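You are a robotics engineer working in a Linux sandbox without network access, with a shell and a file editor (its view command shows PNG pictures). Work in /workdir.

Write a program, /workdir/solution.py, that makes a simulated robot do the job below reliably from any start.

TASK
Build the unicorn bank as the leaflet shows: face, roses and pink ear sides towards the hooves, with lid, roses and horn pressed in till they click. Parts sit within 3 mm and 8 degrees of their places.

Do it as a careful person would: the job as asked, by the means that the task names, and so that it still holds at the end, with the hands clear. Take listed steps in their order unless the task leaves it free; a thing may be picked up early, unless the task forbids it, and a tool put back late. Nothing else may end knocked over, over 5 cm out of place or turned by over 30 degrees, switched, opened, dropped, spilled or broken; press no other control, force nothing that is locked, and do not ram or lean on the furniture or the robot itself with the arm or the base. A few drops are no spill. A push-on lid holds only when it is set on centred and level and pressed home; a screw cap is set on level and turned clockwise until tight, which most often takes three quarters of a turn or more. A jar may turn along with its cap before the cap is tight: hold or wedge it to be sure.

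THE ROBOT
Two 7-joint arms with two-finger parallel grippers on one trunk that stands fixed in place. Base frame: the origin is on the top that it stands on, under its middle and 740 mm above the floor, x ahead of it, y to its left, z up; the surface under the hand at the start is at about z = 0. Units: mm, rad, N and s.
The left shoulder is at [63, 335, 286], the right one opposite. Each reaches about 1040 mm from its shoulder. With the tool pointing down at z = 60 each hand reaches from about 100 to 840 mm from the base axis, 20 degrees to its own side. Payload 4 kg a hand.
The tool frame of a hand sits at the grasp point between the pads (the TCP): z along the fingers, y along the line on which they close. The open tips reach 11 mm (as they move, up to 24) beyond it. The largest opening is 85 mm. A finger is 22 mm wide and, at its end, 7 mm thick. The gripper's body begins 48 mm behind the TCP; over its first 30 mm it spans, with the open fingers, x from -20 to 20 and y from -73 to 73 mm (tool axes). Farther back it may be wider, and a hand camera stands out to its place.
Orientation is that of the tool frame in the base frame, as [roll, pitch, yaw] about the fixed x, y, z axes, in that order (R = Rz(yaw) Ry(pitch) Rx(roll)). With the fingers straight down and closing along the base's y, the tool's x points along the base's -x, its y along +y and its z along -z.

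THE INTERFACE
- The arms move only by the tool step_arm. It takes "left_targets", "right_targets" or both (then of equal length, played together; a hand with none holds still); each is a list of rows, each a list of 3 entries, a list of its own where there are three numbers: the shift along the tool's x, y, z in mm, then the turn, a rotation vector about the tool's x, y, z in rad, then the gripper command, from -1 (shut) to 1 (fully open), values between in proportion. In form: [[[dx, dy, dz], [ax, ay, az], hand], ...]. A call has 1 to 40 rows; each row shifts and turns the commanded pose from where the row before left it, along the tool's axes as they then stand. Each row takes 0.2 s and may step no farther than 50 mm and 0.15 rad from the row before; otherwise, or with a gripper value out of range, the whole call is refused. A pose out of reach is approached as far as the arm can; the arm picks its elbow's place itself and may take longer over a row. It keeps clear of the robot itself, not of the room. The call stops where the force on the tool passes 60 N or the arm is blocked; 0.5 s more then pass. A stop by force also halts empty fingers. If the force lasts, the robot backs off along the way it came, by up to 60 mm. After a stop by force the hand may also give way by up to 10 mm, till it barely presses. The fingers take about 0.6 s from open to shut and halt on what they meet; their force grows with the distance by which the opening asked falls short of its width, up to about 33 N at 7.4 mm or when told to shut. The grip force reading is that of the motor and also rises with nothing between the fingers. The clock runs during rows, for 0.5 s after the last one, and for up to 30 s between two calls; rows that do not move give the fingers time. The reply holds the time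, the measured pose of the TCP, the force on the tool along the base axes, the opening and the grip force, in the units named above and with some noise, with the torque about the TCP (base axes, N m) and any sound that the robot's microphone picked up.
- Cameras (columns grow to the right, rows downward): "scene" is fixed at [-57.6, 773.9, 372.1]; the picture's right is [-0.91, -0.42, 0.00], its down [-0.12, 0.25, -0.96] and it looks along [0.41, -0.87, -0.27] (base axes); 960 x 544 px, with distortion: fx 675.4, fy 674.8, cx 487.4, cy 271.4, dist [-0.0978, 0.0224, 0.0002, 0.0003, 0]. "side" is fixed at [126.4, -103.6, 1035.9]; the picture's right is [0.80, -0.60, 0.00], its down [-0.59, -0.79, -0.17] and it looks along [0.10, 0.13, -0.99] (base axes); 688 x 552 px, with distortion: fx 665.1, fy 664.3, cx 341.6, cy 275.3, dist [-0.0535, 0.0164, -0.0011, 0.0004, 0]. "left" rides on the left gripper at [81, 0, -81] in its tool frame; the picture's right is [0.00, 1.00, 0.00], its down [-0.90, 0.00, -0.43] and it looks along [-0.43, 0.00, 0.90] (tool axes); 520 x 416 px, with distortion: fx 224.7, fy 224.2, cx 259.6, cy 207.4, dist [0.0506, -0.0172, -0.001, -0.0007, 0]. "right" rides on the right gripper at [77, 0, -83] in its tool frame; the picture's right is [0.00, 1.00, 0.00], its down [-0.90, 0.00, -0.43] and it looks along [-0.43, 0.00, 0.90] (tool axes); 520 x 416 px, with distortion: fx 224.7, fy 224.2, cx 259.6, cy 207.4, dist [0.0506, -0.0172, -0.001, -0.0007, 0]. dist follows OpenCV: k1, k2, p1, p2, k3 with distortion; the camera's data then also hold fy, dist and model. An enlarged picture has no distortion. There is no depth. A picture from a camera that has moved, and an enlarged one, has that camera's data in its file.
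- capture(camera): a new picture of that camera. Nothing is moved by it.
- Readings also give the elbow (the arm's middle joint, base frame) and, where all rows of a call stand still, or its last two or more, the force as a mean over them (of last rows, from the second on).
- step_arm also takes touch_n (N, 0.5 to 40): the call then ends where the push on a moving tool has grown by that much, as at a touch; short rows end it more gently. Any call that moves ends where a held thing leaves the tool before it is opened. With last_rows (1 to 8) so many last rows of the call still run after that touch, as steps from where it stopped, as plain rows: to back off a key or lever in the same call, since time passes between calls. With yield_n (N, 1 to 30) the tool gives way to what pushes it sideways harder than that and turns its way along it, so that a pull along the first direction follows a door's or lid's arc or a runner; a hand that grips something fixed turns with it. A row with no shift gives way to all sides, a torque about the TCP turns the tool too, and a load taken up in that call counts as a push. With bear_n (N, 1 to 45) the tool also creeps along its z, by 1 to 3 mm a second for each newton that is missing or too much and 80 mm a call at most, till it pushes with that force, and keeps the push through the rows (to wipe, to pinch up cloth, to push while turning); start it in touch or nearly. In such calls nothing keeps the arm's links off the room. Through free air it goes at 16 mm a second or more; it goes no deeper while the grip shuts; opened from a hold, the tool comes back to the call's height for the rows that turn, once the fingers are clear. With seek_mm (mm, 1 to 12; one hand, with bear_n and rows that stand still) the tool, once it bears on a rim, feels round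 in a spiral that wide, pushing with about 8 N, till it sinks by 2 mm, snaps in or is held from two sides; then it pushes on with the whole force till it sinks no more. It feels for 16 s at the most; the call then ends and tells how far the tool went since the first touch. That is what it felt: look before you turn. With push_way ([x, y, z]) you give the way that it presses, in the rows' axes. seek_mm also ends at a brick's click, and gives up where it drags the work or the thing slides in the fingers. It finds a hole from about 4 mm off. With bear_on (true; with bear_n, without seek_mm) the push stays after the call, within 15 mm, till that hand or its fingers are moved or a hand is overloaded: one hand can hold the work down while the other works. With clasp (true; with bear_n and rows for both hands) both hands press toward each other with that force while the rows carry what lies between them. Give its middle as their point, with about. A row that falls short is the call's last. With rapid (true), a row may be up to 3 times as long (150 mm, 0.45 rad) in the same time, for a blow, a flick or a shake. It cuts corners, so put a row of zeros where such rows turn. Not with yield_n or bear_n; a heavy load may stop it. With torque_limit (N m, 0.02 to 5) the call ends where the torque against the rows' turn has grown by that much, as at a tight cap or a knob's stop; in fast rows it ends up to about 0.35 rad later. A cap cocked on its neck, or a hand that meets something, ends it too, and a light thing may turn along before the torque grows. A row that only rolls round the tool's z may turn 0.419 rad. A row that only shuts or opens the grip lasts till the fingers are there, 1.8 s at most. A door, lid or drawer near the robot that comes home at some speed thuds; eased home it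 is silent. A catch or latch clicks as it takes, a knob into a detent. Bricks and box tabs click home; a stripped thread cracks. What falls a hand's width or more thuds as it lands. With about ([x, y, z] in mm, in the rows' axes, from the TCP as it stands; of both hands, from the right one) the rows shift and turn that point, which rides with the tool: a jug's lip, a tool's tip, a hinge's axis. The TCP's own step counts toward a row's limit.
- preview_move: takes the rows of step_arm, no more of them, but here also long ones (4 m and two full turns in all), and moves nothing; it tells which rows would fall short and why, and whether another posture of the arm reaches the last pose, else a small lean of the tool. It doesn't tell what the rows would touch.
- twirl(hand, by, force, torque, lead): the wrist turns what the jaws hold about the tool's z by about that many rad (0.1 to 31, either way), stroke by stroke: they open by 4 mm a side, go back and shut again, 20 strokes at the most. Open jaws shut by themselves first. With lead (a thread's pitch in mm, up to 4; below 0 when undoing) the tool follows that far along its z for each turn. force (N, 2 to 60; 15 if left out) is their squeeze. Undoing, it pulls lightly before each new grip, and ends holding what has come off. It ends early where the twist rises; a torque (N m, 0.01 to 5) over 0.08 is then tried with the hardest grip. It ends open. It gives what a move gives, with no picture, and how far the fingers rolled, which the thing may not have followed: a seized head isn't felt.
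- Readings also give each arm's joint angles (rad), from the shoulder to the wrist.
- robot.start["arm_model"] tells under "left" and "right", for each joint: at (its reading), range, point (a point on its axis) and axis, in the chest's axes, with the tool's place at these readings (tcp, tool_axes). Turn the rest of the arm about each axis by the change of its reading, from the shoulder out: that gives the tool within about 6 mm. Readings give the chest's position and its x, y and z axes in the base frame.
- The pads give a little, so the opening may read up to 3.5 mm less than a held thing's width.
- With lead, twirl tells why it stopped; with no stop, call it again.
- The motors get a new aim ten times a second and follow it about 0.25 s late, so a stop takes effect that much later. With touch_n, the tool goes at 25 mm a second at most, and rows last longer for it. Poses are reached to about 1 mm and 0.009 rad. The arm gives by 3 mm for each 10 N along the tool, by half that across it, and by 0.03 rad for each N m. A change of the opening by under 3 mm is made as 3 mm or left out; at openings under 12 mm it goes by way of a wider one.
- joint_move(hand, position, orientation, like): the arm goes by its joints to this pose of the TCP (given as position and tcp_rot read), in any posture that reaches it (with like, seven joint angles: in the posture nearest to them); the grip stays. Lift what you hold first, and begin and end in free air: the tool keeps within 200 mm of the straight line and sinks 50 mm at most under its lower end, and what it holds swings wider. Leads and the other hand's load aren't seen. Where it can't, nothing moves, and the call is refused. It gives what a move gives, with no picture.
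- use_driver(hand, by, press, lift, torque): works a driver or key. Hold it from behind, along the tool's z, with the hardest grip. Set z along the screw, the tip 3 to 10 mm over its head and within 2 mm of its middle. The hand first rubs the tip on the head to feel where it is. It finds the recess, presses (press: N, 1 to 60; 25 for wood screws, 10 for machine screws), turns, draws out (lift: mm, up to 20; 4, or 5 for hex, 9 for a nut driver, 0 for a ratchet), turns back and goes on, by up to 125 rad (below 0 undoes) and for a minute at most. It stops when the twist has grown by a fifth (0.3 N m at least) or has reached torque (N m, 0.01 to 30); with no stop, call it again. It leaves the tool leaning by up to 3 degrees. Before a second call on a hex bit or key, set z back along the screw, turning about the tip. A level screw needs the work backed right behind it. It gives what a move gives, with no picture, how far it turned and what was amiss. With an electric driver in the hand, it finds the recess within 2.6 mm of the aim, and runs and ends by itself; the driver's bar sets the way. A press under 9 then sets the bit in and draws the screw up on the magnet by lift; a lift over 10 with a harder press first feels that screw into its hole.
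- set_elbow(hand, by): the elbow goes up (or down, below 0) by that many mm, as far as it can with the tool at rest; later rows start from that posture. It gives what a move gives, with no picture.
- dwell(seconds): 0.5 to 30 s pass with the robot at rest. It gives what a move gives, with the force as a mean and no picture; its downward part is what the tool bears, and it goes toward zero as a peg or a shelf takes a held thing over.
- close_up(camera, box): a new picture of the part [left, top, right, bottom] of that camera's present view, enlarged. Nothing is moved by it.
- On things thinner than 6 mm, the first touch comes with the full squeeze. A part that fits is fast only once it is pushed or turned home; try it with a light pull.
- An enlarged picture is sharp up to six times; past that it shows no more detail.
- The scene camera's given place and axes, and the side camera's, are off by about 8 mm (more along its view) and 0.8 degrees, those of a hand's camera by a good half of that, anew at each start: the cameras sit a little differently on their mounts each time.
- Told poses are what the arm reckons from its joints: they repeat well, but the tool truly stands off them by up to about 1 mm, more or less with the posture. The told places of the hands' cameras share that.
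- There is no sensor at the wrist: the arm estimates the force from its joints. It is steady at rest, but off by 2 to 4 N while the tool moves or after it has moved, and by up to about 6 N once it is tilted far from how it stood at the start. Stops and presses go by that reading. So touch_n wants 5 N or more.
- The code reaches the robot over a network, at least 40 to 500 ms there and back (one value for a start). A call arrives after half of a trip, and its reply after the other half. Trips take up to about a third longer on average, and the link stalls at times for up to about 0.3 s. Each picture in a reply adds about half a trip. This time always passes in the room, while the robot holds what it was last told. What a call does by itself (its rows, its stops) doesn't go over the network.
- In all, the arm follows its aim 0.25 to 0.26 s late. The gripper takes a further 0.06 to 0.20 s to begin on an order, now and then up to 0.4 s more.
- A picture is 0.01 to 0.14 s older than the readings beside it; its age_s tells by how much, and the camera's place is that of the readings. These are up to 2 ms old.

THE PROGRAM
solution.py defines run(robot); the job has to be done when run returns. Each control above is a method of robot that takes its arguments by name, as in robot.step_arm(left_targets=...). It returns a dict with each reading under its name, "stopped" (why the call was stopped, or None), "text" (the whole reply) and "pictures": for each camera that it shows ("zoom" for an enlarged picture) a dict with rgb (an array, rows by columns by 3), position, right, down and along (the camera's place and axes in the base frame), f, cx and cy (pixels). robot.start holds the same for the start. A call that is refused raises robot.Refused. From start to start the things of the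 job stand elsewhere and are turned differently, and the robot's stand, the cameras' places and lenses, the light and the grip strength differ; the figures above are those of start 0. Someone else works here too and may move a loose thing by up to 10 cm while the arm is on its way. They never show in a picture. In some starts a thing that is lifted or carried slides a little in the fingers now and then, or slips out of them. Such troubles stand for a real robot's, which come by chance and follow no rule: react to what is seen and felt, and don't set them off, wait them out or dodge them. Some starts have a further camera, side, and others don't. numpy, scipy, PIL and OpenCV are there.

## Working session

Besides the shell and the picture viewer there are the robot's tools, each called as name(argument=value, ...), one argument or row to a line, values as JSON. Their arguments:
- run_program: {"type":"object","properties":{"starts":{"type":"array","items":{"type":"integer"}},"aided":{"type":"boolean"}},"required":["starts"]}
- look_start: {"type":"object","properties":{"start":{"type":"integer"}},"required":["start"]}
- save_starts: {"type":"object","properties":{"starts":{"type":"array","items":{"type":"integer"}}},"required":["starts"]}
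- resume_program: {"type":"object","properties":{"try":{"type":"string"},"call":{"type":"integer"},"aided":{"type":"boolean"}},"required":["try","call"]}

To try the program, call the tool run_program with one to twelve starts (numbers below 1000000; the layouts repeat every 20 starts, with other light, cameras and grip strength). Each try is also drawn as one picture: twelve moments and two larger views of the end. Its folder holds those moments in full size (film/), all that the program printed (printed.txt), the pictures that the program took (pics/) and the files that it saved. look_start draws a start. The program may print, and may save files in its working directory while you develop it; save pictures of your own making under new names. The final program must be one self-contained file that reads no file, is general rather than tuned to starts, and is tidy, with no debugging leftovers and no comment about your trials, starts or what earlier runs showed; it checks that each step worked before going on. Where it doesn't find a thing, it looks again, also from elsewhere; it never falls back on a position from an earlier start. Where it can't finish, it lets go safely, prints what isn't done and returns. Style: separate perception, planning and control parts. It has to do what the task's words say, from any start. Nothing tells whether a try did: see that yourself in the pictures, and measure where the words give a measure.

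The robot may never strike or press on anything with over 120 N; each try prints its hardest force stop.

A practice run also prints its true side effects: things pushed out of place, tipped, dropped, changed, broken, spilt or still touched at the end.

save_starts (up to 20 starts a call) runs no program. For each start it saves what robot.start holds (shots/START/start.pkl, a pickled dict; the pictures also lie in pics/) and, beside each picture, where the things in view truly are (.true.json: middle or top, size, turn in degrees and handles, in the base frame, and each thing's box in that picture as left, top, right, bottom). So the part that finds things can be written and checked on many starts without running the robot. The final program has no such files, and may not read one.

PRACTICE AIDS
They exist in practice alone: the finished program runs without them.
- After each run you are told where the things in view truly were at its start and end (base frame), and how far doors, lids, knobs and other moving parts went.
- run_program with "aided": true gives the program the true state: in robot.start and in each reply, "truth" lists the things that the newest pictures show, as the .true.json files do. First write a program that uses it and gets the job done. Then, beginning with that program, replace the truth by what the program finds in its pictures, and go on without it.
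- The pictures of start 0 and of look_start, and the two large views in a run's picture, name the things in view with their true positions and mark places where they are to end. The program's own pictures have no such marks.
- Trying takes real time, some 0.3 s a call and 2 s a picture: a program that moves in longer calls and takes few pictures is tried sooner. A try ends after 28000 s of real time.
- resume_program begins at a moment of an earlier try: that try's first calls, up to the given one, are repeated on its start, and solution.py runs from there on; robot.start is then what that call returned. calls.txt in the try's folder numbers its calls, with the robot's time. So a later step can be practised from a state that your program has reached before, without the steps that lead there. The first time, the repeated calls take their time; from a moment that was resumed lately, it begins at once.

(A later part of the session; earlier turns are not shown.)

View /workdir/dev/v192.png

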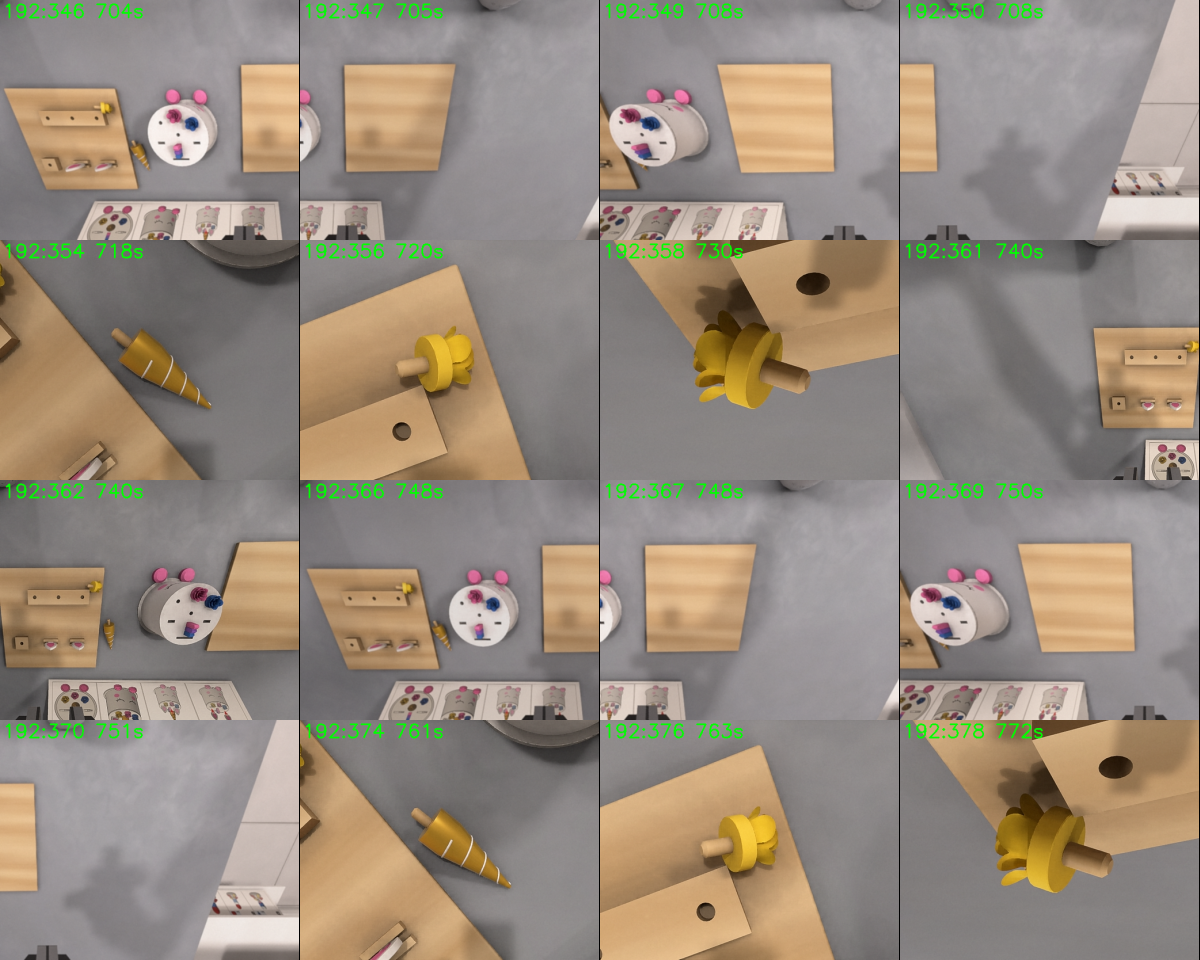

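View /workdir/dev/ends056.png

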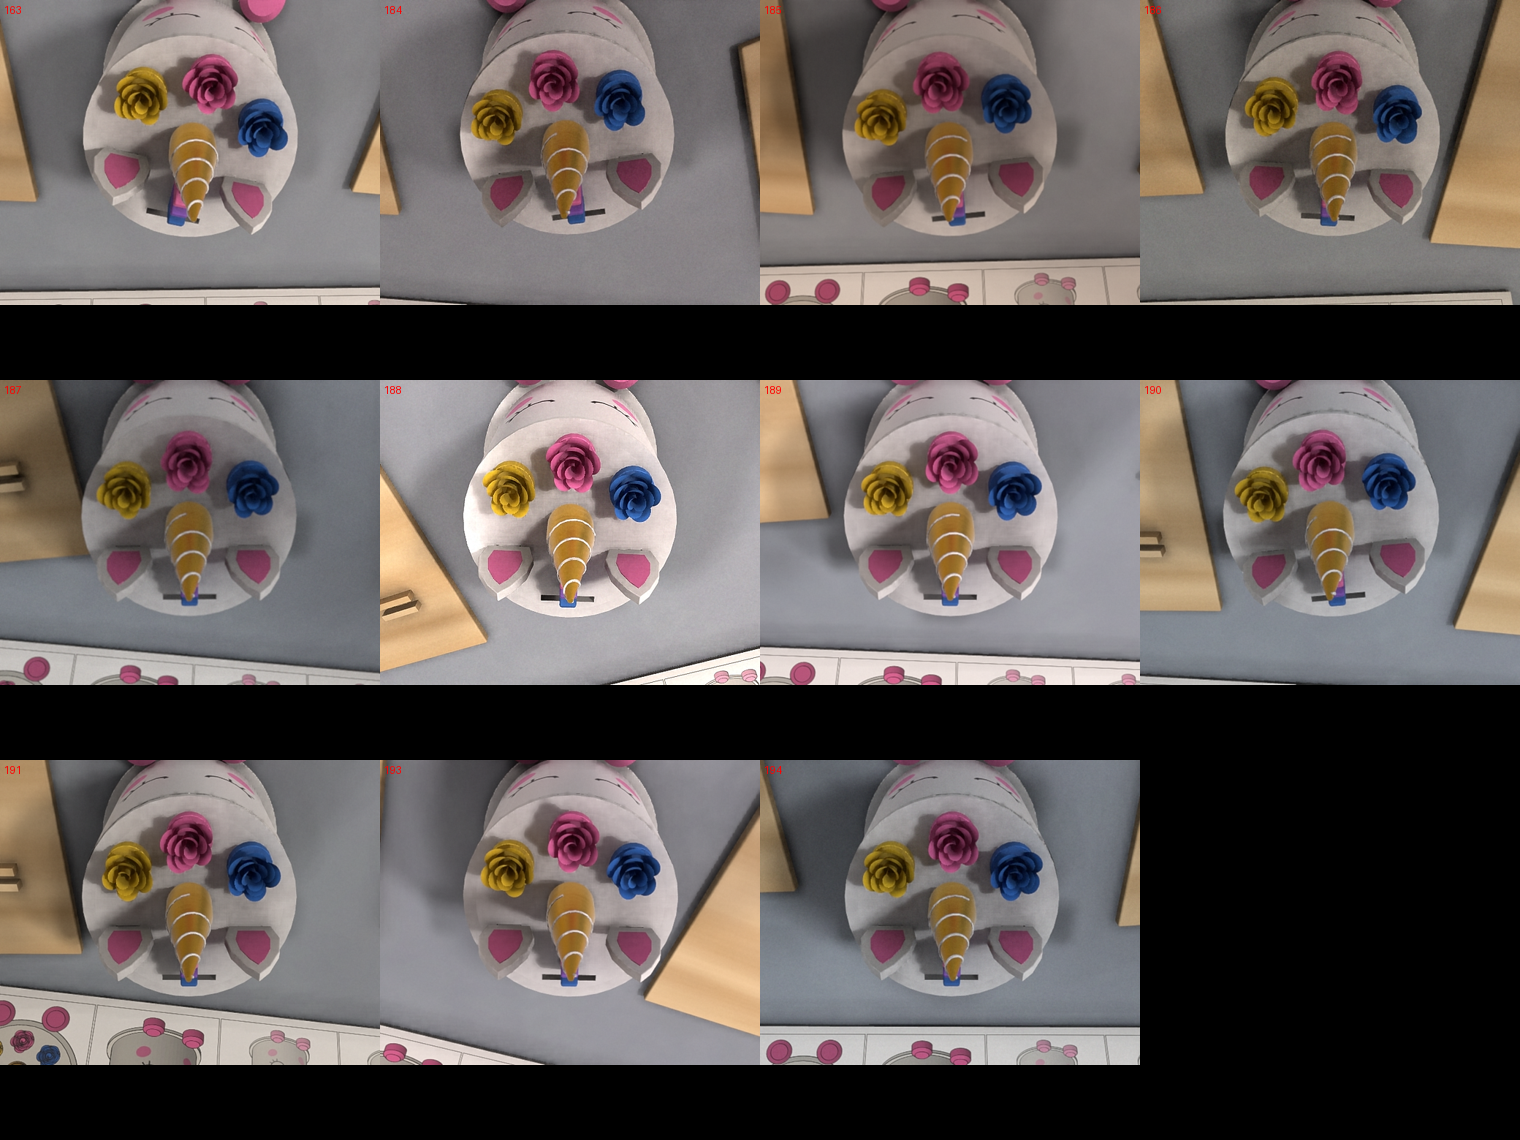

